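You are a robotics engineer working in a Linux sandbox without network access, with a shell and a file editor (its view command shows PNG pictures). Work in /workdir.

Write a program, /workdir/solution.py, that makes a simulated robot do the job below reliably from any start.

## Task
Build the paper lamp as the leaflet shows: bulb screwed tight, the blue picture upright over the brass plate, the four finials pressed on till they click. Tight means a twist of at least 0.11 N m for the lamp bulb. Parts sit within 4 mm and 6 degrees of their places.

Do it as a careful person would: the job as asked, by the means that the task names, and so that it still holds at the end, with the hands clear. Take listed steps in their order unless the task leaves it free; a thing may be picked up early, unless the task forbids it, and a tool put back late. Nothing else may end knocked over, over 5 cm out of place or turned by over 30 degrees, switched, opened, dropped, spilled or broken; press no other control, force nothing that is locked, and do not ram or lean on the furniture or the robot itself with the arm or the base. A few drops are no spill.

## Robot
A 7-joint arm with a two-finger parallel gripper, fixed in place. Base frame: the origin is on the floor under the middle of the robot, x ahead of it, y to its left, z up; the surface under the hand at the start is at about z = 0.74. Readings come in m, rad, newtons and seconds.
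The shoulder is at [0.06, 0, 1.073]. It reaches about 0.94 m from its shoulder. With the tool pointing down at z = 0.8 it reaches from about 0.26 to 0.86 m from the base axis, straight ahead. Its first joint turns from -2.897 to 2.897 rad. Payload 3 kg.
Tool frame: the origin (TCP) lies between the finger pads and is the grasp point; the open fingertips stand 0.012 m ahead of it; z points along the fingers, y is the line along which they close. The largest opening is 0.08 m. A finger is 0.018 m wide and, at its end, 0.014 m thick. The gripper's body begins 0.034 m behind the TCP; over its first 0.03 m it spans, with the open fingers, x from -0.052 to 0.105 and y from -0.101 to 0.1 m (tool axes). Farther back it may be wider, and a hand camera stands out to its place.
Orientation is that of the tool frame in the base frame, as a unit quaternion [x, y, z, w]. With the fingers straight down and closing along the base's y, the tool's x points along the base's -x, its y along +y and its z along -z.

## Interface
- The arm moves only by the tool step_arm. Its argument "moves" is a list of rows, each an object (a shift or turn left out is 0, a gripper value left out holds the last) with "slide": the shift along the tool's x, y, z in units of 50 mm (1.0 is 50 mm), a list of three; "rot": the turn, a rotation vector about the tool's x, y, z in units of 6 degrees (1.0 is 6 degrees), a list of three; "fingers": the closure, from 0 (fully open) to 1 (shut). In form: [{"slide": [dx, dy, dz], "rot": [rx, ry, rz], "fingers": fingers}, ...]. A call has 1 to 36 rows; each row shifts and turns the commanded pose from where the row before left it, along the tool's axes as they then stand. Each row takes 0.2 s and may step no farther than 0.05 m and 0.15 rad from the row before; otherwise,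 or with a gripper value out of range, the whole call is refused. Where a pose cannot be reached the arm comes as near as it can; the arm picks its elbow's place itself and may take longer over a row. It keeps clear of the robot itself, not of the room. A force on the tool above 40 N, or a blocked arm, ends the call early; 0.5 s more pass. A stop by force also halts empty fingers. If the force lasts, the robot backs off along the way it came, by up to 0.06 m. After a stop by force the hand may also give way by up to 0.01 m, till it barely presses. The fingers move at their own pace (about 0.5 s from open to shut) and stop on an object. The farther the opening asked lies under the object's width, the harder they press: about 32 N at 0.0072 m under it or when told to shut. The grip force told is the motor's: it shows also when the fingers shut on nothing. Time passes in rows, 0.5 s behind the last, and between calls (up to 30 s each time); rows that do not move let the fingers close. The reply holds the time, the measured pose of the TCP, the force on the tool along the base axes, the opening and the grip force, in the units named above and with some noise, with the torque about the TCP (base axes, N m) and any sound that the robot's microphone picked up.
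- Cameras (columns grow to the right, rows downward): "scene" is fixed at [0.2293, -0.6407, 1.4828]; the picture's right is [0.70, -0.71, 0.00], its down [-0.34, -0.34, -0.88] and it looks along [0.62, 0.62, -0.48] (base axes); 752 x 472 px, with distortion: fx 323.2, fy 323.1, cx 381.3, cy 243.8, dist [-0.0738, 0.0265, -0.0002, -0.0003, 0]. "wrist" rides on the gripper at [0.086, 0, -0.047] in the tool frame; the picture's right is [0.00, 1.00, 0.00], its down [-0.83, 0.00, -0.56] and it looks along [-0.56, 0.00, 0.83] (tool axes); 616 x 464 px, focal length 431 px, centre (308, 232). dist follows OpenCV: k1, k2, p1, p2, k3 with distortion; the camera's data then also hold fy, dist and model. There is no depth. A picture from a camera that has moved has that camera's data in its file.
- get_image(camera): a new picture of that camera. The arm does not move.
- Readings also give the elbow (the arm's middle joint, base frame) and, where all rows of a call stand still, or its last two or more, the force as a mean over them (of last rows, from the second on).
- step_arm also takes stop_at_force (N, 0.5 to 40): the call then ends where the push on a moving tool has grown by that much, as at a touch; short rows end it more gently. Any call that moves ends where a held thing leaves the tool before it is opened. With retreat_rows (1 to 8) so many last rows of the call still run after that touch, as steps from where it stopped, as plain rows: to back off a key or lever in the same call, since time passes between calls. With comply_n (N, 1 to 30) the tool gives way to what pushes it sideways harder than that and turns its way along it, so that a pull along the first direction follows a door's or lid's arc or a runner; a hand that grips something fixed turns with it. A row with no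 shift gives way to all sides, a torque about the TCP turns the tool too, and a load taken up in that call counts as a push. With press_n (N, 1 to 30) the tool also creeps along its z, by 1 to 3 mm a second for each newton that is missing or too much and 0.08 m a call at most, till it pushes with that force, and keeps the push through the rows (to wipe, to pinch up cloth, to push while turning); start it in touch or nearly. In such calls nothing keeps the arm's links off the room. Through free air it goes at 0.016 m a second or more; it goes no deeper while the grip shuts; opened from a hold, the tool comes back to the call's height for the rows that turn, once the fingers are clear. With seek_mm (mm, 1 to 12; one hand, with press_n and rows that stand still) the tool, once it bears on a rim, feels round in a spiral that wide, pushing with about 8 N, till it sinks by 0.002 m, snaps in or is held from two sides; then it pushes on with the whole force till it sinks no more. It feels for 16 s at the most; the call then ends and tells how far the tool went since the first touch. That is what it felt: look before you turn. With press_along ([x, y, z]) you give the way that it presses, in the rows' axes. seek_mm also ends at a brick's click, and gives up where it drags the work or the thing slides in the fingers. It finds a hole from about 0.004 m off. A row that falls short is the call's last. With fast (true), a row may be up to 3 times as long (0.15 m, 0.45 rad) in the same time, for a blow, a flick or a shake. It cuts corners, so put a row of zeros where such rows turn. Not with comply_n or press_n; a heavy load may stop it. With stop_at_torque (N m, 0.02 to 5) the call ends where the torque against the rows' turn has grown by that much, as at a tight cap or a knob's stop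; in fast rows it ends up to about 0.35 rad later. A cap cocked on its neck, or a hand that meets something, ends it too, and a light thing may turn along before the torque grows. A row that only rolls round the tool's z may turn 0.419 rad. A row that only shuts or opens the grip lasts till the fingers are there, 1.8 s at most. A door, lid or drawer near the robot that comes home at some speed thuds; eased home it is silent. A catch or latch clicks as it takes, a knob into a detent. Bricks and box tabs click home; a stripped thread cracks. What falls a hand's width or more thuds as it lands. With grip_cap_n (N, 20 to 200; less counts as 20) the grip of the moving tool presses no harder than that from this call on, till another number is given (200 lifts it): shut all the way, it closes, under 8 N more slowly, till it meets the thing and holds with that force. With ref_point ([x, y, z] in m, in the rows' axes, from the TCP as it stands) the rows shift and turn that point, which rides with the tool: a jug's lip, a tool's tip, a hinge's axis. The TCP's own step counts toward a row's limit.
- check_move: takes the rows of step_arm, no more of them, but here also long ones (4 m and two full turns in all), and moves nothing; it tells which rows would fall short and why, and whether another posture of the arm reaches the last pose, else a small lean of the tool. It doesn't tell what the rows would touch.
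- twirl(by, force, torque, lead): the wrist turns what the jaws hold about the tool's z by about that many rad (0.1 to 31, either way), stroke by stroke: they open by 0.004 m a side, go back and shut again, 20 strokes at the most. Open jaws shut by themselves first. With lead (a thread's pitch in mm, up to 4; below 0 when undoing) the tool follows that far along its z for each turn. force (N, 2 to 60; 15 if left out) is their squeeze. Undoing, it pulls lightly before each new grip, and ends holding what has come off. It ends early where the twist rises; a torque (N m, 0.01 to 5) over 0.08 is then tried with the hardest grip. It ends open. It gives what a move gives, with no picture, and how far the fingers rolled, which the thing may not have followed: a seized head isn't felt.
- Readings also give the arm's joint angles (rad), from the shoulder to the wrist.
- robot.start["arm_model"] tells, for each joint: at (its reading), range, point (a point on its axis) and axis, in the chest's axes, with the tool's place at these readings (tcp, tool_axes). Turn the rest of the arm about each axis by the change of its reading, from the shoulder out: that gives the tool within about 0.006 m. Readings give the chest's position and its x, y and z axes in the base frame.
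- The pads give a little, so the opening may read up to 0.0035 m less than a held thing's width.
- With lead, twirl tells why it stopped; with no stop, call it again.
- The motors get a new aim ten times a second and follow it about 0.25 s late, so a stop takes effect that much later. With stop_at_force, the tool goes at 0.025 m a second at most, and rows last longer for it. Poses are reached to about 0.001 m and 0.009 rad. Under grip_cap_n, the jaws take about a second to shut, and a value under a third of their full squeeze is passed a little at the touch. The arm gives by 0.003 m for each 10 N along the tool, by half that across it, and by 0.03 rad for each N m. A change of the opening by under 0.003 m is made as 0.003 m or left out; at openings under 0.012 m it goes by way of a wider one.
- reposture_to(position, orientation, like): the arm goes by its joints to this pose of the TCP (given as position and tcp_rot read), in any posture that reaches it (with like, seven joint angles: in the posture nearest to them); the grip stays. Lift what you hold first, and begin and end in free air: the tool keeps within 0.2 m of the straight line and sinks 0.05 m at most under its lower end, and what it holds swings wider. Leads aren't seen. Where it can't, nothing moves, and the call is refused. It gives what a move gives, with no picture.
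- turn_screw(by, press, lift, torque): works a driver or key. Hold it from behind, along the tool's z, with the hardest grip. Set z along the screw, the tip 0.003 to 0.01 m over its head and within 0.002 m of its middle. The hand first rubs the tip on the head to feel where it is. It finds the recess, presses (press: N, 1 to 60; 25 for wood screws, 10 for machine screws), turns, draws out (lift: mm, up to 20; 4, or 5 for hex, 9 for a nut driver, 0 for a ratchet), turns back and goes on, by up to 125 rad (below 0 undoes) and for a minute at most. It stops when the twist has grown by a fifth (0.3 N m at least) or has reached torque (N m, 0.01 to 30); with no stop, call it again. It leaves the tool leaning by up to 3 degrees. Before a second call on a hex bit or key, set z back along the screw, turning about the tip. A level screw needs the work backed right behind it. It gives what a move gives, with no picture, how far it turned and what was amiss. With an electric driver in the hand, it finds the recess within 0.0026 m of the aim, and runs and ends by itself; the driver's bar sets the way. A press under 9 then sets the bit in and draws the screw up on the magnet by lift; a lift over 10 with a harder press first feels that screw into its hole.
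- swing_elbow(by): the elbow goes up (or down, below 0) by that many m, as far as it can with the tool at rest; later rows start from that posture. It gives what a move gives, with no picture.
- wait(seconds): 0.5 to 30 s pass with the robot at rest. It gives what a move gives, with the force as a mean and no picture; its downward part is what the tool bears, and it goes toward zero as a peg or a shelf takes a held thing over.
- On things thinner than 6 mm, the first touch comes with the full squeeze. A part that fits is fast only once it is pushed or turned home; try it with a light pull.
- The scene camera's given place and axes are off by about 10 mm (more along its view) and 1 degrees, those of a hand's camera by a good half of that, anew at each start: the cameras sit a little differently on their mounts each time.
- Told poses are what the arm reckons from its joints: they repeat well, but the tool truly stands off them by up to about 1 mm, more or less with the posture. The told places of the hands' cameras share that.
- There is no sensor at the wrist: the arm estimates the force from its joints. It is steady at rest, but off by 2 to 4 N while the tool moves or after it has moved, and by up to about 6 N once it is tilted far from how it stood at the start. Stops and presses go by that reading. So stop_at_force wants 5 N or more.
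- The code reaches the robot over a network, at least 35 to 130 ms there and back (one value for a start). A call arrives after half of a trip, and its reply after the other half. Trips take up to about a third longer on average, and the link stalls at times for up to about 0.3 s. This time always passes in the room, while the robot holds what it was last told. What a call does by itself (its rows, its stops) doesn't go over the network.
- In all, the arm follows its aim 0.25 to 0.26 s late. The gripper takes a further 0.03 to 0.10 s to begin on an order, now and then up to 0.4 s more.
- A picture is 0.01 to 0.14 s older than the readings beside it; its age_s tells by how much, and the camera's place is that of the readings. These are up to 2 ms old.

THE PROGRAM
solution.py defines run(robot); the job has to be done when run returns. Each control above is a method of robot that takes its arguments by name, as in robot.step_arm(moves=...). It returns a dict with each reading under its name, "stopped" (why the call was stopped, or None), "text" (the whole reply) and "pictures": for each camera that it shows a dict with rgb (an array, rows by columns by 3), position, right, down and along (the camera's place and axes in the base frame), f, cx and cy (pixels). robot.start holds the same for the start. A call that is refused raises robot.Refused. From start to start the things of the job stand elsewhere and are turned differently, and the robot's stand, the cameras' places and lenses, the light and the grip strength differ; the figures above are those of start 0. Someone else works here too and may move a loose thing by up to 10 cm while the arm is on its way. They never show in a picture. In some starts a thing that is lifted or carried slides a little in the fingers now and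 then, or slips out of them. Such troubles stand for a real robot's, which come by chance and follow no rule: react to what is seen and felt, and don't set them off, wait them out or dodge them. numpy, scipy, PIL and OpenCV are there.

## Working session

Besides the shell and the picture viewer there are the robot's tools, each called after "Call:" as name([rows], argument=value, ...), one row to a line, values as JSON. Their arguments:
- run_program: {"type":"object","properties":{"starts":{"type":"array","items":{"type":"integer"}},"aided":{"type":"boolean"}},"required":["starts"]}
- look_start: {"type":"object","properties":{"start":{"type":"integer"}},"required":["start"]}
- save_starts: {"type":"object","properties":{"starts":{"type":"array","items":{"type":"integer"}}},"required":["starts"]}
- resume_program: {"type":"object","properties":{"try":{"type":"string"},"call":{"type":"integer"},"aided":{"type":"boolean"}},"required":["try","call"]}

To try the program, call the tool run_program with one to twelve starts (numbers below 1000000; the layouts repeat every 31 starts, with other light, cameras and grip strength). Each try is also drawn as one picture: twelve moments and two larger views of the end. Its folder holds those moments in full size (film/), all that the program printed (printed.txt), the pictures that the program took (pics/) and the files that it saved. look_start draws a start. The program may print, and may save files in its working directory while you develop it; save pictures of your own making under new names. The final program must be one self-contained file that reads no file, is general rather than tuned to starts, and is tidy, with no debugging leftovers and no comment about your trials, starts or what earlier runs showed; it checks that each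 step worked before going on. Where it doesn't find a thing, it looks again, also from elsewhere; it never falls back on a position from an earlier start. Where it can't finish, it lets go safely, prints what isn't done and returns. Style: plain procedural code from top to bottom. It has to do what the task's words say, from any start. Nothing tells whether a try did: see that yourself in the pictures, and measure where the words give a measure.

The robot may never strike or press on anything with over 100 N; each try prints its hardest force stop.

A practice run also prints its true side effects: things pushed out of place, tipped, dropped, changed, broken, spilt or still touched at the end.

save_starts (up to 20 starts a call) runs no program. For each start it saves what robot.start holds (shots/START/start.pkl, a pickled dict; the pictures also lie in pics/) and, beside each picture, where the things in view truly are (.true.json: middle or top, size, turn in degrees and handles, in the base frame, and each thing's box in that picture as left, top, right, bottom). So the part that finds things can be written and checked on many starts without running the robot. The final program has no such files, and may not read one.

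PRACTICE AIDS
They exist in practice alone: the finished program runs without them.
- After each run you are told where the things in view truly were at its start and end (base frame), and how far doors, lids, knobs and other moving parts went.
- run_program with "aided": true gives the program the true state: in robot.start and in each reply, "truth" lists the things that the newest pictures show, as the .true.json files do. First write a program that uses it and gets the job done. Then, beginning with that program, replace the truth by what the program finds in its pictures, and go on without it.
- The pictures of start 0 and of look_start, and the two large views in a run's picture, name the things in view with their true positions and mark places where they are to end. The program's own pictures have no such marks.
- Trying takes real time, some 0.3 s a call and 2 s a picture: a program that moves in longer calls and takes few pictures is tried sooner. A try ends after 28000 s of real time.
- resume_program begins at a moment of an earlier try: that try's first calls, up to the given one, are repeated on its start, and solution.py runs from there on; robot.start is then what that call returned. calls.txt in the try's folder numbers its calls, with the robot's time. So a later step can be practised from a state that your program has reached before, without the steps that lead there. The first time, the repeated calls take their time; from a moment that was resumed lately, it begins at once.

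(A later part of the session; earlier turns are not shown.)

```bash
cd /workdir && cat src/40_stock.py
```

```text
# ---------------------------------------------------------------- looking round

def aimed(eye, target, yaw):
    """The tool pose that has the camera at eye and looking at target, with the top of the picture towards yaw."""
    along = unit(np.subtract(target, eye))
    right = unit(np.cross(along, heading(yaw)))
    return pose_of(np.c_[right, np.cross(along, right), along], eye) @ invert(CAMERA["mount"])


def look_from(tools, penalties=0):
    """Takes a picture from the best of some tool poses; the list is empty if the arm can take none of them."""
    try:
        index, joints = best_path([[tool] for tool in tools], penalties, opening(), load=STATE["load"])
    except Trouble:
        return []
    travel(tools[index], joints[0])
    return [look()]


def look_at(target, side, slope, distance):
    """Looks down at a point from about the given side (a yaw) and slope; upright hands are preferred."""
    choices = [(side + swing * DEG, slope + rise * DEG, roll * DEG)
               for swing in (0, -30, 30) for rise in (0, 12) for roll in (0, 45, -45, 80, -80, 135, -135, 180)]
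    tools = [aimed(target + distance * (np.cos(up) * heading(yaw) + np.sin(up) * Z), target, yaw + roll)
             for yaw, up, roll in choices]
    return look_from(tools, np.array([abs(yaw - side) + 2 * (up - slope) + 0.6 * abs(roll) for yaw, up, roll in choices]))


def survey(attempt):
    """Pictures of the whole table from high above, from other viewpoints at each attempt."""
    fingers(0.08)
    views = []
    for radius, bearing in ((0.52, 16), (0.54, -20), (0.78, -26), (0.8, -6), (0.8, 13), (0.8, 33), (0.62, 47)):
        yaw = (bearing + wrap(7 * attempt, 18)) * DEG
        views += look_from([aimed(radius * heading(yaw) + (1.3 - drop) * Z, 1.06 * radius * heading(yaw) + TABLE * Z, yaw + roll)
                            for drop in (0, 0.08) for roll in (0, -0.5, 0.5)], np.array([0, 0.3, 0.3, 1, 1.3, 1.3]))
    return views


def search(name, views):
    """Looks for a thing on the table in the views, and more closely where they leave doubt. Tells whether it was found."""
    forget(name)
    finds, places = [], likely_places(views, name, 10)
    places[1:1] = [place @ shift(way * 0.3 * max(RESTS[kind_of(name)][1])) for place in places[:1] for way in (X, -X, Y, -Y)]
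    for place in places:
        pose, share, length = fit_resting(views, name, place)
        if share > 0.45 and length > 50 and gaps(*boxes_of(SHAPES[kind_of(name)], pose[None]), ("table", "unseen")).min() > -0.008:
            finds.append((share * length, pose))
            if share > 0.75 and length > 400:
                break
    for evidence, pose in sorted(finds, key=lambda find: -find[0])[:3]:
        WORLD.update(with_parts(name, pose))
        if evidence > 250 or follow(name, look_at(pose[:3, 3], np.pi, 78 * DEG, 0.33)):
            return True
        forget(name)
    return False


def follow(name, views, spread=0.006):
    """Corrects the place of a thing that rests about where it was. Tells whether it is there."""
    if not views:
        return False
    pose, share, length = fit(views, name, WORLD[name], ON_TABLE, spread, shift(WORLD[name][:3, 3]))
    if share > 0.5 and length > 40:
        WORLD.update(with_parts(name, pose))
    return share > 0.5 and length > 40


def calibrate(views):
    """Finds the base and, by seeing it from all round, the error of the camera's mount. Returns the new views."""
    places = likely_places(views, "base", 1)
    if not places:
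        raise Trouble("the base is not to be seen")
    base = places[0] @ RESTS["base"][3]
    sides = [(yaw_of(base) + side * QUARTER, 56 * DEG) for side in range(4)] + [(np.arctan2(base[1, 3], base[0, 3]), 88 * DEG)]
    near = [view for side, slope in sides for view in look_at(base[:3, 3], side, slope, 0.38)]
    for spread, used in ((0.025, near), (0.008, near + views)):
        base = fit(used, "base", base, (0.02, 0.02, 0.0001, 0, 0, 0.1), spread, None, (0.006,) * 3 + (0.012,) * 3)[0]
    if len(near) < 4 or min(fit([view], "base", base, (0.001,) * 3 + (0,) * 3, 0.001)[1] for view in near) < 0.45:
        CAMERA["error"] = np.eye(4)
        raise Trouble("the views of the base do not agree")
    WORLD["base"] = base
    return near


def colour_share(views, colour, name, face, across, up):
    """How much of a patch on a face has a colour; nan if the views do not show it."""
    values = np.ma.concatenate([face_values(view, view[colour], name, face, across, up) for view in views])
    return values.mean() if values.count() > 0.4 * len(across) * len(up) else np.nan


def stripes(view, name, face):
    """How strongly a post's face is striped lengthwise, from -1 to 1; 0 if the view does not show it."""
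    rows = np.ma.compress_rows(face_values(view, view["tones"][..., 0].copy(), name, face,
                                           np.linspace(-0.0055, 0.0055, 12), np.linspace(0.04, 0.15, 50)))
    return np.clip((np.ptp(rows.mean(0)) / rows.mean() - 0.4) / 0.2, -1, 1) if len(rows) > 15 else 0


def turn_to_match(name, signs, pattern):
    """Turns a square thing by quarters so that the signs seen on its sides (-1 to 1) match a pattern."""
    scores = np.array([np.roll(pattern, count) @ np.nan_to_num(np.clip(signs, -1, 1)) for count in range(4)])
    WORLD[name] = WORLD[name] @ turn(Z * scores.argmax() * QUARTER)
    return np.diff(np.sort(scores))[-1] > 1.5


def faces_of(name, half):
    return [WORLD[name] @ turn(Z * side * QUARTER) @ shift(-Y * half) for side in range(4)]


def find_plate(views):
    for side in range(4):
        shares = np.array([colour_share(views, "sombre", "base", face, np.linspace(-0.025, 0.025, 20), np.linspace(-0.02, -0.01, 5))
                           for face in faces_of("base", 0.08)])
        if turn_to_match("base", (0.6 - shares) / 0.2, (1, -1, -1, -1)):
            return
        views = views + look_at(WORLD["base"][:3, 3], yaw_of(WORLD["base"]) + (side - 1.3) * QUARTER, 45 * DEG, 0.3)
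    raise Trouble("the brass plate is not to be seen")


def find_grooves():
    """Turns each post so that its two grooved faces are where they are seen."""
    views, rack, names = [], WORLD["post rack"], names_of("post")
    near, signs = yaw_of(rack) + np.pi * (rack[:3, 0] @ rack[:3, 3] > 0), np.zeros((4, 4))
    for side, distance in ((45, 0.3), (-45, 0.3), (35, 0.24), (-35, 0.24), (135, 0.3), (-135, 0.3)):
        for view in look_at(apply(rack, Z * 0.09), near + side * DEG, 45 * DEG, distance):
            if follow("post rack", [view]):
                views.append(view)
                signs += [[stripes(view, name, face) for face in faces_of(name, 0.01)] for name in names]
        if len(views) > 1 and follow("post rack", views) and all([turn_to_match(name, sign, (-1, 1, 1, -1))
                                                                  for name, sign in zip(names, signs)]):
            return
    raise Trouble("the grooves of the posts are not to be made out")


def find_picture():
    """Turns the panels' faces to the robot, as they stand in their rack, and finds the blue one."""
    rack, views, names = WORLD["panel rack"], [], names_of("panel")
    WORLD.update(with_parts("panel rack", rack @ turn(Z * np.pi * (rack[:3, 1] @ rack[:3, 3] < 0))))
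    for side, slope in ((-90, 50), (-60, 65), (90, 60)):
        views += look_at(apply(rack, Z * 0.09), yaw_of(WORLD["panel rack"]) + side * DEG, slope * DEG, 0.34)
        shares = np.nan_to_num([np.fmax(*(colour_share(views, "blue", name, face, np.linspace(-0.04, 0.04, 12), np.linspace(0.1, 0.14, 8))
                                          for face in faces_of(name, 0)[::2])) for name in names]) if views else np.zeros(4)
        if np.diff(np.sort(shares))[-1] > 0.3:
            STATE["picture"] = names[shares.argmax()]
            return
    raise Trouble("the blue picture is not to be seen")


def ground_covered():
    """The outline round all that stands on the table, inside which there surely is table."""
    corners = [apply(WORLD[name], np.c_[CORNERS * SHAPES[name][0][1][:2], np.zeros(4)])[:, :2]
               for name in ("leaflet", "frame", "panel rack", "post rack", "block", "base")]
    return cv2.convexHull(np.vstack(corners).astype(np.float32))


def take_stock(attempt):
    """Calibrates the camera and finds everything on the table."""
    for name in [name for name in WORLD if kind_of(name) in CREASES]:
        del WORLD[name]
    WORLD["unseen"] = shift((0.83, 0, TABLE))
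    views = survey(attempt)
    views += calibrate(views)
    for name in ("leaflet", "frame", "panel rack", "post rack", "block", "bulb", *FINIALS):
        if not search(name, views):
            raise Trouble(f"the {kind_of(name)} is not to be seen")
        if name == "post rack":
            del WORLD["unseen"]
    STATE["ground"] = ground_covered()
    find_plate(views)
    find_grooves()
    find_picture()


def look_again(attempt):
    """Finds the loose things anew, after one of them was not where it should be."""
    views = survey(attempt)
    lost = [name for name in ("base", "frame", "bulb", *FINIALS)
            if name not in BUILT and not (name in WORLD and follow(name, views))]
    before = {name: WORLD.pop(name) for name in lost if name in WORLD}
    for name in lost:
        search(name, views)
    if "base" in lost:
        base = WORLD.get("base", before["base"])
        WORLD.update(with_parts("base", base @ turn(Z * QUARTER * round((yaw_of(before["base"]) - yaw_of(base)) / QUARTER))))
```

```bash
cd /workdir && cat src/50_handle.py src/60_job.py
```

```text
# ---------------------------------------------------------------- taking and putting

# How each kind is held: the height of the grip on its axis, its width there, the room for the open
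# fingers, and the turns about its axis and the pitches (degrees) that the hand may take.
GRIPS = {
    "base": (0.0155, 0.032, 0.02, range(0, 360, 30), (0, 15, 30)),
    "bulb": (0.047, 0.038, 0.018, (0, 180), (25, 35, 45, 55, 65, 75, 85)),
    "post": (0.155, 0.02, 0.016, (0, 90, 180, 270), (0, 15, 30, 45)),
    "panel": (0.152, 0.005, 0.025, (0, 180), (0, 10, 20)),
    "frame": (0.052, 0.014, 0.026, (0, 180), (0, 15, 30)),
    "finial": (0.013, 0.018, 0.016, (0, 180), (0, 15, 45, 60, 75, 90, 105)),
}
# How far each kind goes down from its first touch of the lamp to its seat.
DEPTHS = {"bulb": 0.011, "post": 0.016, "panel": 0.16, "frame": 0.023, "finial": 0.011}
LOOSE = 0.002     # how high a finial stays on its peg until it is pressed
# For things that lie: the height of their middle on the axis, how far from it the middle of their length is, and that length.
LYING = {"finial": (0.015, 0.002, 0.0335), "bulb": (0.047, -0.014, 0.065)}


def open_width(name):
    return sum(GRIPS[kind_of(name)][1:3])


def clear_of_table(name, grip, width):
    """A grip, raised as far as the tips of the open fingers need."""
    tool = WORLD[name] @ grip
    lowest = apply(tool, np.c_[CORNERS * (0.009, width / 2 + 0.014), np.full(4, 0.012)])[:, 2].min()
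    return invert(WORLD[name]) @ shift(Z * max(TABLE + 0.002 - lowest, 0)) @ tool


def grips_for(name):
    """The tool poses, in a part's own axes, by which it can be taken and set in its seat."""
    height, _, _, spins, pitches = GRIPS[kind_of(name)]
    pitches = np.unique([pitches, np.negative(pitches)]) * DEG
    heights = np.maximum(height, 0.0035 + 0.012 * np.abs(np.cos(pitches)) + 0.009 * np.abs(np.sin(pitches)))
    if kind_of(name) == "finial" and WORLD[name][2, 2] > 0.9:
        spins, heights = range(0, 360, 45), heights + 0.001
    grips = [from_above(Z * height, spin * DEG, pitch) for spin in spins for pitch, height in zip(pitches, heights)]
    return [clear_of_table(name, grip, open_width(name)) for grip in grips if (WORLD[name] @ grip)[2, 2] < -0.3]


def middle_of(name):
    """A level pose in the middle of a lying finial or of the bulb's globe, heading along its axis."""
    pose = WORLD[name]
    return upright(*apply(pose, Z * LYING[kind_of(name)][0]), np.arctan2(pose[1, 2], pose[0, 2]))


def shifting_grips(name):
    """The ways to hold a lying finial or bulb if it only has to be moved: across it or end to end, each with its opening."""
    _, ahead, length = LYING[kind_of(name)]
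    ways = ((0, (0, 25, -25, 180, 155, -155), open_width(name)), (ahead, (90, -90), min(length + GRIPS[kind_of(name)][2], 0.08)))
    return [([clear_of_table(name, invert(WORLD[name]) @ middle_of(name) @ from_above(X * along, yaw * DEG, pitch * DEG), width)
              for yaw in yaws for pitch in (0, 20, -20, 40, -40)], width) for along, yaws, width in ways]


def take_path(tool):
    return [tool @ shift(-Z * 0.07), tool @ shift(-Z * 0.035), tool, shift(Z * 0.04) @ tool]


def put_path(tool, depth):
    return [shift(Z * (depth + 0.02)) @ tool, shift(Z * depth / 2) @ tool, tool, tool @ shift(-Z * 0.03), tool @ shift(-Z * 0.06)]


def leaning(tools):
    return np.arccos(np.clip([-tool[2, 2] for tool in tools], -1, 1))


def rate_takes(tools, width, skip):
    joints, cost = rate_paths([take_path(tool) for tool in tools], width, skip)
    return joints, cost + leaning(tools)


def rate_puts(tools, width, depth, skip):
    joints, cost = rate_paths([put_path(tool, depth) for tool in tools], width, skip)
    return joints, cost + 0.5 * leaning(tools)


def best_transfer(name, grips, width, goals, depth, penalties=0, skip=()):
    """The best way to bring a thing to one of some goals: its cost, the grip, the joints before it and the goal's index."""
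    joints, take_cost = rate_takes([WORLD[name] @ grip for grip in grips], width, (name, *skip))
    cost = np.full((len(grips), len(goals)), np.inf)
    for index in np.flatnonzero(np.isfinite(take_cost)):
        there, put_cost = rate_puts([goal @ grips[index] for goal in goals], width, depth, (name, *skip))
        cost[index] = take_cost[index] + put_cost + 0.1 * np.abs(there[:, 0] - joints[index, -1]).max(1) + penalties
    index, goal = np.unravel_index(cost.argmin(), cost.shape)
    return cost[index, goal], grips[index], joints[index, 0], goal


def take(name, grip, width, joints):
    """Goes to a thing, looks whether it is still there, grips it and lifts it."""
    planned = WORLD[name]
    fingers(width)
    travel(planned @ grip @ shift(-Z * 0.07), joints)
    if kind_of(name) in RESTS and planned[2, 3] < TABLE + 0.05:
        if not follow(name, [look()]):
            raise Trouble(f"the {kind_of(name)} is not where it was")
        if apart(planned, WORLD[name]) > 0.006 or angle_between(planned, WORLD[name]) > 12 * DEG:
            raise Trouble(f"the {kind_of(name)} has moved")
    tool = WORLD[name] @ grip
    slide(tool @ shift(-Z * 0.035))
    arrived = slide(tool, 0.005, stop_at_force=10) or slide(tool, 0.003, stop_at_force=10)
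    if not arrived or abs(fingers(0) + 0.001 + GRIPS[kind_of(name)][2] - width) > 0.0035:
        fingers(width)
        slide(tool @ shift(-Z * 0.07))
        raise Trouble(f"the fingers did not get hold of the {kind_of(name)}")
    held = invert(measured()) @ WORLD[name]
    held[1, 3] = invert(grip)[1, 3]
    STATE.update(load=(name, pose_of(invert(grip)[:3, :3], held[:3, 3])), width=opening(), open=width, home=WORLD.pop(name))
    nudge(Z * 0.04, 0.01)


def check_load(view):
    """Corrects the load's pose in the hand, which may slide and swing between the pads."""
    name, held = STATE["load"]
    tool = view["tool"]
    still = fit([view], name, tool @ held, (0.0002, 0.0002, 0.0002, 0.001, 0.001, 0.001), 0.0015, tool)
    moved = fit([view], name, tool @ held, (0.001, 0.0002, 0.001, 0.001, 0.02, 0.001), 0.006, tool)
    pose, share, _ = moved if moved[1] > still[1] + 0.1 else still
    if share > 0.5:
        STATE["load"] = view["load"] = name, invert(tool) @ pose


def tool_for(pose):
    return pose @ invert(STATE["load"][1])


def height_over(goal):
    return measured()[2, 3] - tool_for(goal)[2, 3]


def hover_over(goal, depth):
    joints = best_path([put_path(tool_for(goal), depth)], 0, opening())[1][0]
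    travel(tool_for(shift(Z * (depth + 0.02)) @ goal), joints)


def press(force, rows, **options):
    """Presses the load down, eases off again and returns the robot's report."""
    text = call("step_arm", moves=[{}] * rows, press_n=force, press_along=(-STATE["aim"][2, :3]).tolist(), **options)["text"]
    STATE["aim"] = measured()
    return text


def lower(goal, depth):
    """Lowers the load till it bears on something, feeling for the way in if that is too early. Returns how high it stays."""
    slide(tool_for(shift(Z * (depth + 0.008)) @ goal), 0.01)
    slide(tool_for(shift(Z * max(depth - 0.025, -0.008)) @ goal), 0.002, stop_at_force=6)
    if height_over(goal) > max(depth - 0.008, depth / 2) > 0.002:
        press(8, 5, seek_mm=5)
    for _ in range(3):
        rest = height_over(goal)
        if rest < 0.0025 and not STATE["reply"]["stopped"] or 0.0025 < rest < depth - 0.004:
            nudge(-Z * (rest + 0.008), 0.004 if rest > 0.02 else 0.002, stop_at_force=7)
        if height_over(goal) < 0.0025 or height_over(goal) > rest - 0.001:
            break
    return height_over(goal)


def let_go(pose):
    """Opens the fingers and draws them back, leaving the load at a pose."""
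    name, STATE["load"] = STATE["load"][0], None
    WORLD.update(with_parts(name, pose))
    fingers(STATE["open"])
    slide(STATE["aim"] @ shift(-Z * 0.06), 0.015)


def put_down(goal):
    """Sets the load on the table or back in its rack."""
    depth = 0 if kind_of(STATE["load"][0]) in RESTS else 0.022
    hover_over(goal, depth + 0.02)
    lower(goal, depth)
    let_go(goal)


def park(seat):
    """Leaves the finial in the hand loose on a peg, to be taken again from above."""
    check_load(look())
    hover_over(WORLD["base"] @ seat, DEPTHS["finial"])
    if not follow("base", [look()], 0.004):
        raise Trouble("the base is not where it was")
    goal = shift(Z * LOOSE) @ WORLD["base"] @ seat
    slide(tool_for(shift(Z * 0.012) @ goal), 0.01)
    slide(tool_for(shift(Z * 0.001) @ goal), 0.001, stop_at_force=5)
    let_go(goal)


def put_in(seat):
    """Sets the load in a seat of the lamp, going by the sight of both."""
    name = STATE["load"][0]
    depth = DEPTHS[kind_of(name)]
    check_load(look())
    for _ in range(3):
        hover_over(WORLD["base"] @ seat, depth)
        view = look()
        check_load(view)
        if not follow("base", [view], 0.004) and kind_of(name) != "frame":
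            raise Trouble("the base is not where it was")
        rest = lower(WORLD["base"] @ seat, depth)
        seated = -0.007 < rest < min(depth / 2, 0.008)
        if kind_of(name) == "finial":
            seated = rest > -0.007 and "snap" in STATE["reply"]["text"] + press(20, 10)
        if seated:
            BUILT[name] = seat
            return let_go(WORLD["base"] @ seat)
        nudge(Z * (depth + 0.02 - rest), 0.01)
    raise Trouble(f"the {kind_of(name)} does not go into its seat")


# ---------------------------------------------------------------- making room

def distances(points, names):
    """How far each point (..., 3) lies from the nearest of some things."""
    poses, halves = world_boxes([name for name in WORLD if name not in names])
    local = np.einsum("bji,...bj->...bi", poses[:, :3, :3], points[..., None, :] - poses[:, :3, 3])
    return np.linalg.norm(np.maximum(np.abs(local) - halves, 0), axis=-1).min(-1)


def places_near(pose, step):
    """Shifts of a pose to places among the things of the kit, where there surely is table; the shortest first."""
    ways = np.mgrid[-0.3:0.301:step, -0.3:0.301:step, :1].reshape(3, -1).T
    ways = ways[[cv2.pointPolygonTest(STATE["ground"], tuple(place), True) > 0.03 for place in ways[:, :2] + pose[:2, 3]]]
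    return ways[np.argsort(np.linalg.norm(ways, axis=1))]


def loose_small():
    return [name for name in ("bulb", *FINIALS) if name in WORLD and name not in BUILT]


def lamp_site():
    """The pose nearest to the base's at which the arm reaches all round the lamp and has room to work."""
    base = WORLD["base"]
    ways = np.vstack([np.zeros(3), places_near(base, 0.01)])
    centres = base[:3, 3] + ways
    slab = centres[:, None] + np.mgrid[-0.08:0.081:0.02, -0.08:0.081:0.02, -0.025:0].reshape(3, -1).T @ base[:3, :3].T
    radius, moved = np.linalg.norm(centres[:, :2], axis=1), np.linalg.norm(ways, axis=1)
    lacks = [radius - 0.73, 0.5 - radius, 0.225 - np.linalg.norm(centres - WORLD["frame"][:3, 3], axis=1),
             0.135 - distances(centres + Z * 0.1, names_of("post") + names_of("panel")),
             0.21 - distances(centres + Z * 0.18, ["leaflet"]),
             (moved > 0) * (0.012 - distances(slab, ["post rack", "panel rack", "block", "frame"]).min(1))]
    crowded = sum(distances(slab, [name]).min(1) < 0.012 for name in loose_small())
    cost = 10 * np.maximum(lacks, 0).sum(0) + moved + (moved > 0) * (0.02 + 0.05 * crowded)
    return shift(ways[cost.argmin()]) @ base


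def shift_aside(name, wanted, gone=()):
    """Lays a finial or the bulb where the hand can take it by one of the wanted grips, once some things are gone.

    Tells whether there was a way to do so.
    """
    middle, width, skip = middle_of(name), open_width(name), (name, *gone)
    ways = places_near(middle, 0.03)
    goals = np.array([shift(way) @ middle @ turn(Z * yaw) for way in ways for yaw in np.arange(12) * 30 * DEG])
    goals = goals @ invert(middle) @ WORLD[name]
    goals = goals[gaps(*boxes_of(SHAPES[kind_of(name)], goals), (name, "table")).min(1) > 0.02]
    goals = goals[np.max([hand_gap(goals @ grip, width, (*skip, "table")) for grip in wanted], 0) > 0.015]
    if not len(goals):
        return False
    goals = goals[np.linspace(0, len(goals) - 1, min(len(goals), 100)).astype(int)]
    cost = np.min([rate_takes(goals @ grip, width, skip)[1] for grip in wanted], 0)
    cost += np.linalg.norm(goals[:, :3, 3] - middle[:3, 3], axis=1)
    order = np.argsort(cost)[:40]
    for grips, width in shifting_grips(name):
        best, grip, joints, index = best_transfer(name, grips, width, goals[order], 0.02, cost[order], ["lamp"])
        if np.isfinite(best):
            WORLD.pop("lamp", None)
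            take(name, grip, width, joints)
            put_down(goals[order[index]])
            return True
    return False


def clear_site(site):
    """Moves the small things that are where the base is to go, or that the hand could not get at beside the lamp."""
    gone = ["base", "frame", "bulb", *names_of("post"), *names_of("panel")]
    for name in loose_small():
        WORLD["lamp"] = site @ shift(-Z * 0.033)
        covered = apart(site, WORLD["base"]) > 0.004 and distances(middle_of(name)[:3, 3], ["lamp"]) < 0.035
        free = min(rate_takes([WORLD[name] @ grip for grip in grips], width, (name, *gone))[1].min()
                   for grips, width in shifting_grips(name))
        if covered or name != "bulb" and free > 1.8:
            shift_aside(name, sorted(grips_for(name), key=lambda grip: (WORLD[name] @ grip)[2, 2])[:6], gone * (name != "bulb"))
        WORLD.pop("lamp", None)


def make_room(attempt):
    site = lamp_site()
    clear_site(site)
    if apart(site, WORLD["base"]) > 0.004:
        cost, grip, joints, _ = best_transfer("base", grips_for("base"), open_width("base"), [site], 0.02)
        if np.isinf(cost):
            raise Trouble("the hand cannot get at the base")
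        take("base", grip, open_width("base"), joints)
        put_down(site)
        if not follow("base", look_at(site[:3, 3], np.pi, 75 * DEG, 0.38), 0.012):
            raise Trouble("the base is not where it was put")
        clear_site(WORLD["base"])


# ---------------------------------------------------------------- building

def at_hand(names):
    names = [name for name in names if name in WORLD and name not in BUILT]
    if not names:
        raise Trouble("a part is not to be seen")
    return names


def fetch(names, seats):
    """Takes the handiest of some parts for the handiest of some seats, and returns that seat; None if there is no way."""
    goals = [WORLD["base"] @ seat for seat in seats]
    plans = [(*best_transfer(name, grips_for(name), open_width(name), goals, DEPTHS[kind_of(name)]), name) for name in at_hand(names)]
    cost, grip, joints, index, name = min(plans, key=lambda plan: plan[0])
    if np.isfinite(cost):
        take(name, grip, open_width(name), joints)
        return seats[index]


def seat_cost(name, grip, seats):
    return rate_puts([WORLD["base"] @ seat @ grip for seat in seats], open_width(name), DEPTHS[kind_of(name)], [name])[1].min()


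def lay_ready(names, seats):
    """Lays one of some finials, or the bulb, so that it can be taken by a grip that serves one of the seats."""
    for name in at_hand(names):
        wanted = [grip for grip in grips_for(name) if (WORLD[name] @ grip)[2, 2] < -0.6 and np.isfinite(seat_cost(name, grip, seats))]
        if wanted and shift_aside(name, wanted):
            return
    raise Trouble(f"the hand cannot get at the {kind_of(names[0])}")


def mount(names, seats):
    seat = fetch(names, seats)
    if seat is None and names == ["bulb"]:
        lay_ready(names, seats)
        seat = fetch(names, seats)
    if seat is None:
        raise Trouble(f"the hand has no way to bring the {kind_of(names[0])} to its seat")
    put_in(seat)


def mount_finial(seats, other_seats):
    """A finial lies, so the hand comes to its peg from the side; where it cannot, it changes its grip on another peg."""
    for _ in range(3):
        parked = [name for name in at_hand(FINIALS) if WORLD[name][2, 3] > TABLE + 0.1]
        seat = fetch(parked or FINIALS, seats)
        if seat is not None:
            return put_in(seat)
        seat = fetch(FINIALS, other_seats) if other_seats and not parked else None
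        if seat is not None:
            park(seat)
        else:
            lay_ready(FINIALS, seats + other_seats)
    raise Trouble("the hand has no way to bring the finial to its peg")


def tighten_bulb():
    def above(yaw):
        return from_above(apply(WORLD["bulb"], Z * 0.047), yaw)

    yaws = np.arange(12) * 30 * DEG
    index, joints = best_path([take_path(above(yaw)) for yaw in yaws], 0, open_width("bulb"), ["bulb"])
    fingers(open_width("bulb"))
    travel(take_path(above(yaws[index]))[0], joints[0])
    if not follow("base", [look()], 0.004):
        raise Trouble("the base is not where it was")
    start = above(yaws[index])
    slide(start, 0.005, stop_at_force=10)
    for _ in range(4):
        tight = "rose to the torque" in call("twirl", by=25, force=15, torque=0.2, lead=3)["text"]
        if tight:
            break
    STATE["aim"] = measured()
    sunk = start[2, 3] - measured()[2, 3]
    BUILT["bulb"] = shift(Z * 0.001) if tight else shift(-Z * sunk) @ BUILT["bulb"]
    WORLD.update(with_parts("base", WORLD["base"]))
    fingers(0.06)
    nudge(Z * 0.07)
    if not tight:
        raise Trouble("the bulb does not get tight")


def far_first(seats):
    return sorted(seats, key=lambda seat: -np.linalg.norm((WORLD["base"] @ seat)[:2, 3]))


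def spun(seat, count):
    return [seat @ turn(Z * 2 * np.pi * index / count) for index in range(count)]


def recover(attempt):
    """Puts back what the hand holds, and looks for the loose things again."""
    if STATE["load"]:
        put_down(STATE["home"])
    if "picture" in STATE:
        look_again(attempt)


def persist(step, *arguments):
    """Does a step; after trouble it recovers and tries again."""
    for attempt in range(4):
        try:
            if attempt:
                recover(attempt)
            return step(*arguments) if arguments or step is tighten_bulb else step(attempt)
        except Trouble as trouble:
            print(f"Trouble: {trouble}.")
    raise Trouble("giving up")


def build():
    persist(take_stock)
    persist(make_room)
    persist(mount, ["bulb"], spun(shift(Z * 0.01), 18))
    persist(tighten_bulb)
    corners = [turn(Z * side * QUARTER) @ shift((-0.06, -0.06, 0)) for side in range(4)]
    sides = [turn(Z * side * QUARTER) @ shift((0, -0.06, 0)) for side in range(4)]
    for seat in far_first(corners):
        persist(mount, names_of("post"), [seat])
    lattices = [name for name in names_of("panel") if name != STATE["picture"]]
    for seat in far_first(sides[1:]):
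        persist(mount, lattices, [seat])
    persist(mount, [STATE["picture"]], sides[:1])
    persist(mount, ["frame"], spun(shift(Z * 0.16), 2))
    sideways = [from_above(Z * 0.013, 0, pitch) for pitch in (QUARTER, -QUARTER)]
    pegs = sorted((spun(shift(Z * 0.172) @ corner, 16) for corner in far_first(corners)),
                  key=lambda seats: -min(seat_cost("finial", grip, seats) for grip in sideways))
    for index, seats in enumerate(pegs):
        persist(mount_finial, seats, sum(pegs[index + 1:], []))


def run(robot):
    STATE.update(robot=robot, reply=robot.start, load=None)
    STATE["aim"] = measured()
    load_arm(robot.start)
    CAMERA.update(mount=invert(measured()) @ camera_pose(robot.start["pictures"]["wrist"]), error=np.eye(4))
    WORLD["table"] = shift(Z * TABLE)
    try:
        build()
        print("The lamp is built.")
    except Trouble:
        print("Not done.")
    look_at(apply(WORLD["base"], Z * 0.1), np.pi, 50 * DEG, 0.4)
```

```bash
cd /workdir && cat dev/log.py dev/res.py dev/p1.py dev/lg.sh dev/sh.py dev/t9.py dev/off.py dev/slip.py dev/ed.py; ls runs; nproc; free -g
```

```text
# ---- dev logging (appended after src)
import pickle, time, builtins, json
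np.set_printoptions(precision=2, suppress=True, linewidth=220)
_LOG=open('log.txt','w')
def L(*a):
    builtins.print('%6.1f'%STATE['reply']['clock'],*a,file=_LOG); _LOG.flush()
def print(*a):
    L('PRINT',*a); builtins.print('%.0f'%STATE['reply']['clock'],*a)
_STD=('clock','position','tcp_rot','contact_force','ft_torque','grip_width','grasp_force','joint angles','elbow','chest position','chest axes','mean force',"joints allow a turn about the tool's z of")
_N=[0]; _TR={}
_KIND={'paper lamp base':'base','lamp post':'post','white lattice panel':'panel','blue picture panel':'panel','lamp top frame':'frame','lamp bulb':'bulb','brass finial':'finial'}
_MID={'base':-0.006,'post':0.0835,'panel':0.079,'frame':0.029,'bulb':0.033,'finial':0.016}
def _truth(r):
    T=r.get('truth') or []
    return T['things'] if isinstance(T,dict) else T
class _Robot:
    def __init__(s,r): s.r=r; s.start=r.start; s.Refused=r.Refused
    def __getattr__(s,k):
        def f(**a):
            _N[0]+=1; r=getattr(s.r,k)(**a)
            if k=='get_image':
                r['read']={k:v for k,v in STATE['reply'].items() if k not in('pictures',)}; r['state']=dict(WORLD=dict(WORLD),BUILT=dict(BUILT),CAMERA=dict(CAMERA),load=STATE['load'])
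                pickle.dump(r,open('v%03d.pkl'%_N[0],'wb')); _TR['now']=_truth(r); L('  #%d picture'%_N[0])
            elif k!='wait':
                x=[l[:75] for l in r['text'].split('\n') if l.split(':')[0] not in _STD and l.strip() and not l.startswith('truth')]
                o={q:v for q,v in a.items() if q not in('moves','position','orientation','like','press_along')}
                L('  #%d'%_N[0],k[:4],o or '',np.array(r['position'])*1000,'F',np.array(r['contact_force']).round(0),'g %.1f'%(r['grip_width']*1000),x or '')
            return r
        return f
def _vs(name,pose):
    k=kind_of(name); T=[t for t in _TR.get('now',[]) if _KIND.get(t['name'])==k]
    if not T: return ''
    m=apply(pose,Z*_MID[k]); t=min(T,key=lambda t:np.linalg.norm(m-t['centre']))
    return 'est-true %s dyaw %.1f tilt est %.1f true %s'%((m-t['centre'])*1000,wrap(yaw_of(pose)-t['yaw']*DEG)/DEG,np.arccos(min(pose[2,2],1))/DEG,t['tilt'])
def _wrap(fn,before=None,after=None):
    f=globals()[fn]
    def g(*a,**k):
        if before: before(*a,**k)
        r=f(*a,**k)
        if after: after(r,*a,**k)
        return r
    globals()[fn]=g
_F=[]
_wrap('fit',after=lambda r,*a,**k:_F.append((round(float(r[1]),2),int(r[2]))))
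_wrap('follow',after=lambda r,n,v,*a:L('follow',n,r,_F[-1],_vs(n,WORLD[n]) if len(v)==1 else ''))
_wrap('search',before=lambda *a:_F.clear(),after=lambda r,n,v:L('search',n,r,sorted(_F)[::-1][:3],WORLD[n][:3,3]*1000 if r else ''))
def _cl0(v): _TR['held']=STATE['load'][1]; _F.clear()
def _cl1(r,v):
    d=STATE['load'][1]@invert(_TR['held']); L('load',STATE['load'][0],_F,'change',d[:3,3]*1000,Rotation.from_matrix(d[:3,:3]).as_rotvec()/DEG,_vs(STATE['load'][0],v['tool']@STATE['load'][1]))
_wrap('check_load',_cl0,_cl1)
_wrap('take',before=lambda n,g,w,j:L('TAKE',n,'at',WORLD[n][:3,3]*1000,'lean %.0f'%(np.arccos(min(1,-(WORLD[n]@g)[2,2]))/DEG),'w',w))
_wrap('lower',after=lambda r,*a:L('lower rest %.1f'%(r*1000)))
_wrap('put_down',before=lambda g:L('PUT DOWN',g[:3,3]*1000))
_wrap('turn_to_match',after=lambda r,n,s,p:L('match',n,np.array(s),r))
_wrap('lamp_site',after=lambda r:L('SITE',r[:3,3]*1000,'from',WORLD['base'][:3,3]*1000))
_wrap('take_stock',after=lambda r,*a:pickle.dump(dict(WORLD=dict(WORLD),ground=STATE['ground'],picture=STATE['picture'],start={k:v for k,v in STATE['robot'].start.items() if k!='pictures'},reply={k:v for k,v in STATE['reply'].items() if k!='pictures'},CAMERA=dict(CAMERA)),open('stock.pk','wb')))
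_run=run
def run(robot):
    t=time.time(); _run(_Robot(robot)); L('real',time.time()-t)

def resume(robot,d,n):
    import glob
    d=sorted(glob.glob('/workdir/runs/0*_start%d'%d))[0] if isinstance(d,int) else '/workdir/runs/'+d
    s=pickle.load(open(d+'/stock.pk','rb')); v=pickle.load(open(d+'/v%03d.pkl'%n,'rb')); st=v['state']
    load_arm(s['start']); WORLD.update(st['WORLD']); BUILT.update(st['BUILT']); CAMERA.update(st['CAMERA'])
    STATE.update(robot=_Robot(robot),reply=v['read'],load=st['load'],ground=s['ground'],picture=s['picture'],width=v['read']['grip_width'])
    STATE.update(st.get('STATE',{})); STATE.setdefault('aim',measured()); _N[0]=n

def run(robot):
    isp=robot.start['position'][2]>1.05 if 'position' in robot.start else None
    isp=PANEL
    resume(robot,*((175,234) if isp else (168,NP)))
    name,held=STATE['load']; depth=DEPTHS[kind_of(name)]
    seats=[turn(Z*k*QUARTER)@shift((0,-0.06,0) if isp else (-0.06,-0.06,0)) for k in range(4)]
    goal=min((WORLD['base']@s for s in seats),key=lambda g:apart(g,shift(-Z*depth)@measured()@held))
    tip=np.zeros(3) if isp else -Z*0.016
    def err(): return (apply(invert(goal)@measured()@held,tip)-tip)*1000
    for v in ((0,1,-1,2,-2) if isp else (0,1,-1,2,-2,3)):
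        row=[]
        for u in (0,-1,-2,-3,1,2,3):
            g=goal@shift((u/1000,v/1000,0))
            slide(tool_for(shift(Z*(depth+0.012))@g),0.01); slide(tool_for(shift(Z*(depth+0.005))@g),0.003); t0=np.array(STATE['reply']['ft_torque']); e0=err()
            slide(tool_for(shift(Z*(depth-0.009))@g),0.001,stop_at_force=5); e=err(); t=(np.array(STATE['reply']['ft_torque'])-t0)@goal[:3,:3]
            row.append('%4.1f,%4.1f %s'%(e0[0],e0[1],'X%2.0f t%4.1f'%(e[2]-depth*1000,t[1]) if STATE['reply']['stopped'] else 'in %3.1f,%3.1f'%(e[0],e[1])))
            slide(tool_for(shift(Z*(depth+0.012))@g),0.005)
        builtins.print(' | '.join(row))
# lg.sh RUNDIR FROM TO [all]: compact log
f=$(ls -d /workdir/runs/*_start$1 | tail -1)/log.txt
awk -v a=$2 -v b=$3 '$1>=a && $1<=b' $f | if [ -n "$4" ]; then cat; else grep -v "picture$" | grep -v "step  \[\|repo  \["; fi | sed "s/stopped in row \([0-9]*\): the force on the tool changed.*/STOP\1/; s/'stop_at_force'/saf/; s/est-true/e-t/; s/tilt est/tilt/; s/  */ /g" | cut -c1-170
# sh.py START n1 n2 ...: overlay of the believed world on logged pictures
__name__='x'
exec(open('/workdir/dev/t9.py').read())
d=sorted(glob.glob(f'/workdir/runs/*_start{sys.argv[1]}'))[-1]; ims=[]
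for n in sys.argv[2:]:
    raw=n.endswith('r'); v=lvs(d+'/v%03d.pkl'%int(n.rstrip('r')))
    things=[('base',WORLD['base'])] if 'base' in WORLD else []
    things+=[(k,p) for k,p in WORLD.items() if kind_of(k) in('finial','bulb','frame') and k not in BUILT]
    if v['load']: things.append((v['load'][0],v['tool']@v['load'][1]))
    im=draw(v,[] if raw else things,1); cv2.putText(im,n,(5,20),0,0.7,(0,255,255),2); ims.append(im)
tile(ims,2,'/tmp/m2.png')
exec(open('/workdir/dev/off.py').read())
def restore(f):
    d=pickle.load(open(f,'rb'))['state']; WORLD.clear(); WORLD.update(d['WORLD']); BUILT.clear(); BUILT.update(d['BUILT']); CAMERA.clear(); CAMERA.update(d['CAMERA']); return d['load']
def lvs(f):
    return lv(f,restore(f))
if __name__=='__main__':
  ims=[]
  for s in (158,159):
    fs=sorted(glob.glob(f'runs/019_start{s}/v*.pkl'))
    for f in fs[11:17]:
        v=lvs(f)
        if 'post rack' not in WORLD: continue
        print(f,[[round(float(stripes([v],n,fc)),2) for fc in faces_of(n,0.01)] for n in names_of('post')])
        ims.append(cv2.resize(draw(v,[('post rack',WORLD['post rack'])],1),None,fx=0.75,fy=0.75,interpolation=cv2.INTER_AREA))
  tile(ims,3)
# offline harness: exec the sources, replay pickled pictures
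import glob,pickle,time,sys
for f in sorted(glob.glob('/workdir/src/*.py')): exec(compile(open(f).read(),f,'exec'))
np.set_printoptions(precision=4, suppress=True, linewidth=200)
class Fake:
    def get_image(s,camera): return s.d
    def wait(s,seconds): return s.d['read']
FAKE=Fake()
_s=pickle.load(open('/workdir/shots/0/start.pkl','rb')); STATE['reply']=_s; MOUNT=invert(measured())@camera_pose(_s['pictures']['wrist']); load_arm(_s)
def lv(f,load=None):
    FAKE.d=pickle.load(open(f,'rb')); CAMERA.setdefault('mount',MOUNT); STATE.update(robot=FAKE,reply=FAKE.d['read'],load=load,width=0); v=look(); v['rgb']=FAKE.d['pictures']['wrist']['rgb']; return v
def draw(v,things,sc=2,crop=None):
    im=cv2.resize(np.ascontiguousarray(v['rgb'][:,:,::-1]),None,fx=sc,fy=sc,interpolation=cv2.INTER_CUBIC)
    for n,p in things:
        P,N,C,L=outline(v,with_parts(n,p))
        if not len(P): continue
        px=project(v,P); o,s=find_edges(v,px,N,C,2.5)
        for q,a,b in zip(px,o,s): cv2.circle(im,tuple(int(a) for a in np.round(((q+0.5)*sc-0.5)*4)),4,(0,255,0) if b*ramp(abs(a),2,1)>0.5 else (0,0,255),-1,cv2.LINE_AA,2)
    if crop is not None:
        c=(project(v,crop[0])*sc).astype(int); h=crop[1]; im=cv2.copyMakeBorder(im,h,h,h,h,0); c=np.clip(c,0,np.array(im.shape[1::-1])-2*h); im=im[c[1]:c[1]+2*h,c[0]:c[0]+2*h]
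    return im
def tile(ims,cols,out='/tmp/m1.png'):
    ims=list(ims)
    while len(ims)%cols: ims.append(ims[0]*0)
    cv2.imwrite(out,np.vstack([np.hstack(ims[i:i+cols]) for i in range(0,len(ims),cols)]))
exec(open('/workdir/dev/off.py').read())
np.set_printoptions(precision=1)
KIND={'paper lamp base':'base','lamp post':'post','white lattice panel':'panel','blue picture panel':'panel','lamp top frame':'frame','lamp bulb':'bulb','brass finial':'finial'}
MID={'base':-0.006,'post':0.0835,'panel':0.079,'frame':0.029,'bulb':0.033,'finial':0.016}
first=True
for d in sorted(glob.glob(sys.argv[1])):
    out=[];last=None
    for f in sorted(glob.glob(d+'/v*.pkl')):
        r=pickle.load(open(f,'rb')); ld=r['state']['load']
        if not ld: last=None; continue
        T=r['truth']; T=T['things'] if isinstance(T,dict) else T; k=kind_of(ld[0]); T=[t for t in T if KIND.get(t['name'])==k]
        
        if not T: continue
        tool=camera_pose(r['pictures']['wrist'])@invert(r['state']['CAMERA']['mount'])
        if last is None or nm!=ld[0]: nm=ld[0]; last=ld[1]; out.append('| '+ld[0][:2]); ref=None
        m=apply(tool@last,Z*MID[k]); t=min(T,key=lambda t:np.linalg.norm(m-t['centre']))
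        e=(apply(invert(tool),t['centre'])-apply(last,Z*MID[k]))*1000
        out.append('%.0f,%.0f,%.0f'%tuple(e) if np.abs(e).max()>2 else '.')
    print(d[-3:],' '.join(out).replace('-0,','0,'))
def sub(f,a,b):
    f='/workdir/'+f; s=open(f).read(); assert s.count(a)==1,(f,s.count(a),a); open(f,'w').write(s.replace(a,b))
def redef(f,name,new):
    import re
    f='/workdir/'+f; s=open(f).read(); m=re.search(r'^def %s\(.*?(?=\n\n\n|\Z)'%name,s,re.S|re.M); assert m,name
    open(f,'w').write(s[:m.start()]+new.strip('\n')+('\n' if m.end()==len(s) else '')+s[m.end():] if new else s[:m.start()]+s[m.end()+3:])
002_start1
004_start0
005_start7
006_start0
007_start52
008_start33
008_start34
008_start37
008_start38
008_start39
008_start45
008_start48
008_start49
008_start58
008_start62
009_start0
010_start0
011_start0
012_start0
013_start0
014_start101
014_start108
015_start125
015_start127
015_start130
015_start133
015_start136
015_start139
015_start143
015_start146
015_start149
015_start152
016_start155
017_start49
018_start156
019_start157
019_start158
019_start159
019_start160
019_start161
019_start162
019_start163
019_start164
019_start165
019_start166
020_start167
020_start168
020_start169
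020_start170
020_start171
020_start172
020_start173
020_start174
020_start175
020_start176
020_start177
020_start178
2
               total        used        free      shared  buff/cache   available
Mem:               3           0           3           0           0           3
Swap:              0           0           0
```

View /workdir/start0/pics/000_scene.png

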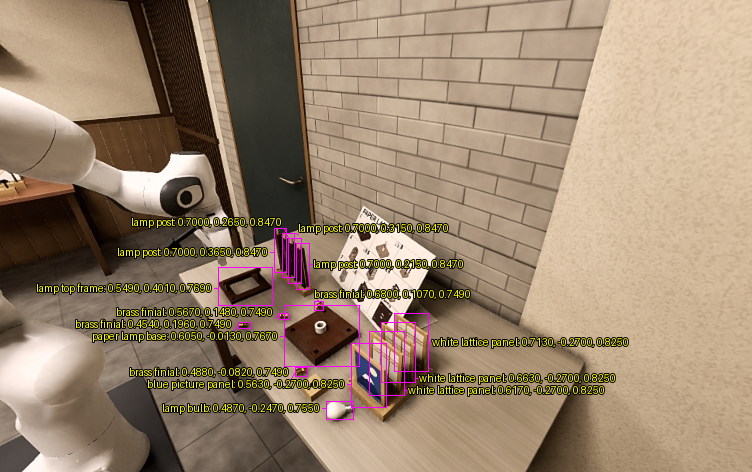

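```bash
cd /workdir && sed -i 's/(175,234)/(175,233)/' dev/p1.py && (cat src/*.py dev/log.py dev/res.py; echo "PANEL=True"; cat dev/p1.py) > solution.py && ls runs/020_start175/v23*.pkl && grep -n "#23[0-9]" runs/020_start175/log.txt | cut -c1-200
```

```text
runs/020_start175/v233.pkl
262: 478.2   #230 repo  [ 709.1  110.4 1160.1] F [ 1. -1.  0.] g 4.3 
263: 480.7   #231 step  [ 708.8  109.7 1105.4] F [ 0. -0.  0.] g 4.3 
264: 483.1   #233 picture
267: 483.1   #234 step  [ 708.7  110.9 1093.8] F [-1. -0.  0.] g 4.3 
268: 484.4   #235 step {'stop_at_force': 6} [ 709.6  110.5 1087.3] F [0. 0. 0.] g 4.3 ['stopped in row 6: the force on the tool changed by as much as was asked; th']
269: 486.3   #236 step {'press_n': 8, 'seek_mm': 5} [ 711.2  115.5 1086.9] F [-1. -1.  8.] g 4.3 ['the tool went since the first touch: [0.0024, 0.0047, -0.0001]']
271: 503.6   #237 step  [ 710.8  115.5 1099.2] F [-0. -0. -1.] g 4.3 
272: 504.6   #238 step  [ 710.6  115.  1158.6] F [ 0.  1. -1.] g 4.3 
273: 505.9   #239 repo  [ 709.2  110.2 1160.6] F [0. 0. 0.] g 4.3 
```

Call:
resume_program(try="020_start175", call=233, aided=true)

```text
start 175: the program ran to its end; ended at 716 s after 140 calls; force stops 0; side effects: an panel3 is still touched; picture: runs/021_start175/film.png
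truly, at the start (base frame, m): paper lamp base middle [0.714, 0.198, 0.767], turned -92.0 degrees; lamp post middle [0.75, 0.465, 0.847], turned 0.0 degrees; lamp post middle [0.75, 0.415, 0.847], turned -90.0 degrees; lamp post middle [0.75, 0.365, 0.847], turned 90.0 degrees; lamp post middle [0.75, 0.315, 0.847], turned 180.0 degrees; white lattice panel middle [0.763, -0.17, 0.825], turned -90.0 degrees; white lattice panel middle [0.713, -0.17, 0.825], turned -90.0 degrees; white lattice panel middle [0.667, -0.17, 0.825], turned -90.0 degrees; blue picture panel middle [0.613, -0.17, 0.825], turned -90.0 degrees; lamp top frame middle [0.629, 0.498, 0.769], turned 174.0 degrees; lamp bulb middle [0.485, -0.019, 0.755], turned -24.0 degrees; brass finial middle [0.537, 0.224, 0.749], turned 173.0 degrees; brass finial middle [0.595, 0.219, 0.749], turned -51.0 degrees; brass finial middle [0.663, -0.004, 0.749], turned -79.0 degrees; brass finial middle [0.509, 0.288, 0.749], turned -76.0 degrees
truly, at the end (base frame, m): paper lamp base middle [0.704, 0.169, 0.767], turned -85.0 degrees; lamp post middle [0.65, 0.104, 0.857], turned 5.0 degrees; lamp post middle [0.639, 0.223, 0.857], turned -85.0 degrees; lamp post middle [0.773, 0.115, 0.858], turned 95.0 degrees; lamp post middle [0.761, 0.235, 0.858], turned -175.0 degrees; white lattice panel middle [0.767, 0.176, 0.853], turned 96.0 degrees; white lattice panel middle [0.698, 0.229, 0.853], turned -175.0 degrees; white lattice panel middle [0.715, 0.109, 1.024], turned 5.0 degrees; blue picture panel middle [0.613, -0.17, 0.825], turned -90.0 degrees; lamp top frame middle [0.629, 0.498, 0.769], turned 174.0 degrees; lamp bulb middle [0.704, 0.169, 0.807], turned 123.0 degrees; brass finial middle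 [0.537, 0.224, 0.749], turned 173.0 degrees; brass finial middle [0.593, 0.309, 0.749], turned -141.0 degrees; brass finial middle [0.663, -0.004, 0.749], turned -79.0 degrees; brass finial middle [0.509, 0.288, 0.749], turned -76.0 degrees; paper lamp leaflet middle [0.964, 0.043, 0.873], turned -92.0 degrees
 0.6,-1.0 in 0.6,-0.8 | -0.9,-1.2 in -0.6,-0.6 | -2.1,-0.5 in -2.2,-0.4 | -4.2,-0.9 in -4.1,-0.6 | -0.3,-0.5 in -0.4,-0.4 |  0.2,-1.1 in 0.4,-0.7 |  0.9,-0.5 in 0.7,-0.8
 0.3, 2.5 X 2 t-0.1 | -3.0, 1.0 X 1 t 0.0 | -1.7, 0.7 X 1 t 0.0 | -3.1, 1.5 X 2 t-0.1 |  0.5, 1.7 X 3 t 0.0 |  0.5, 0.4 X 3 t-0.1 |  1.6, 0.9 X 2 t 0.0
-0.7,-0.8 in -0.7,-0.6 | -2.1,-1.0 in -2.2,-0.8 | -3.7,-1.0 in -3.9,-0.7 | -5.1,-0.9 in -5.0,-0.7 | -1.3,-0.4 in -1.8,-0.9 | -1.2,-0.8 in -1.0,-0.8 |  2.1,-2.5 in 2.3,-2.6
-1.6, 0.4 in -1.4,0.1 | -2.1, 0.8 in -2.6,0.5 | -3.6, 1.0 X 1 t-0.2 | -3.4, 2.0 X 2 t 0.0 |  1.3, 2.4 X 2 t-0.1 |  0.7, 1.1 X 3 t-0.1 |  1.2, 1.5 X 2 t 0.1
-0.7,-2.7 in -1.0,-2.3 | -2.5,-2.8 in -2.7,-2.9 | -3.7,-2.5 in -4.1,-2.4 | -5.4,-2.8 in -5.3,-2.5 | -2.3,-2.3 in -2.0,-2.0 | -1.7,-2.2 X-1 t 0.0 | -0.1,-2.0 in -0.4,-2.0
```

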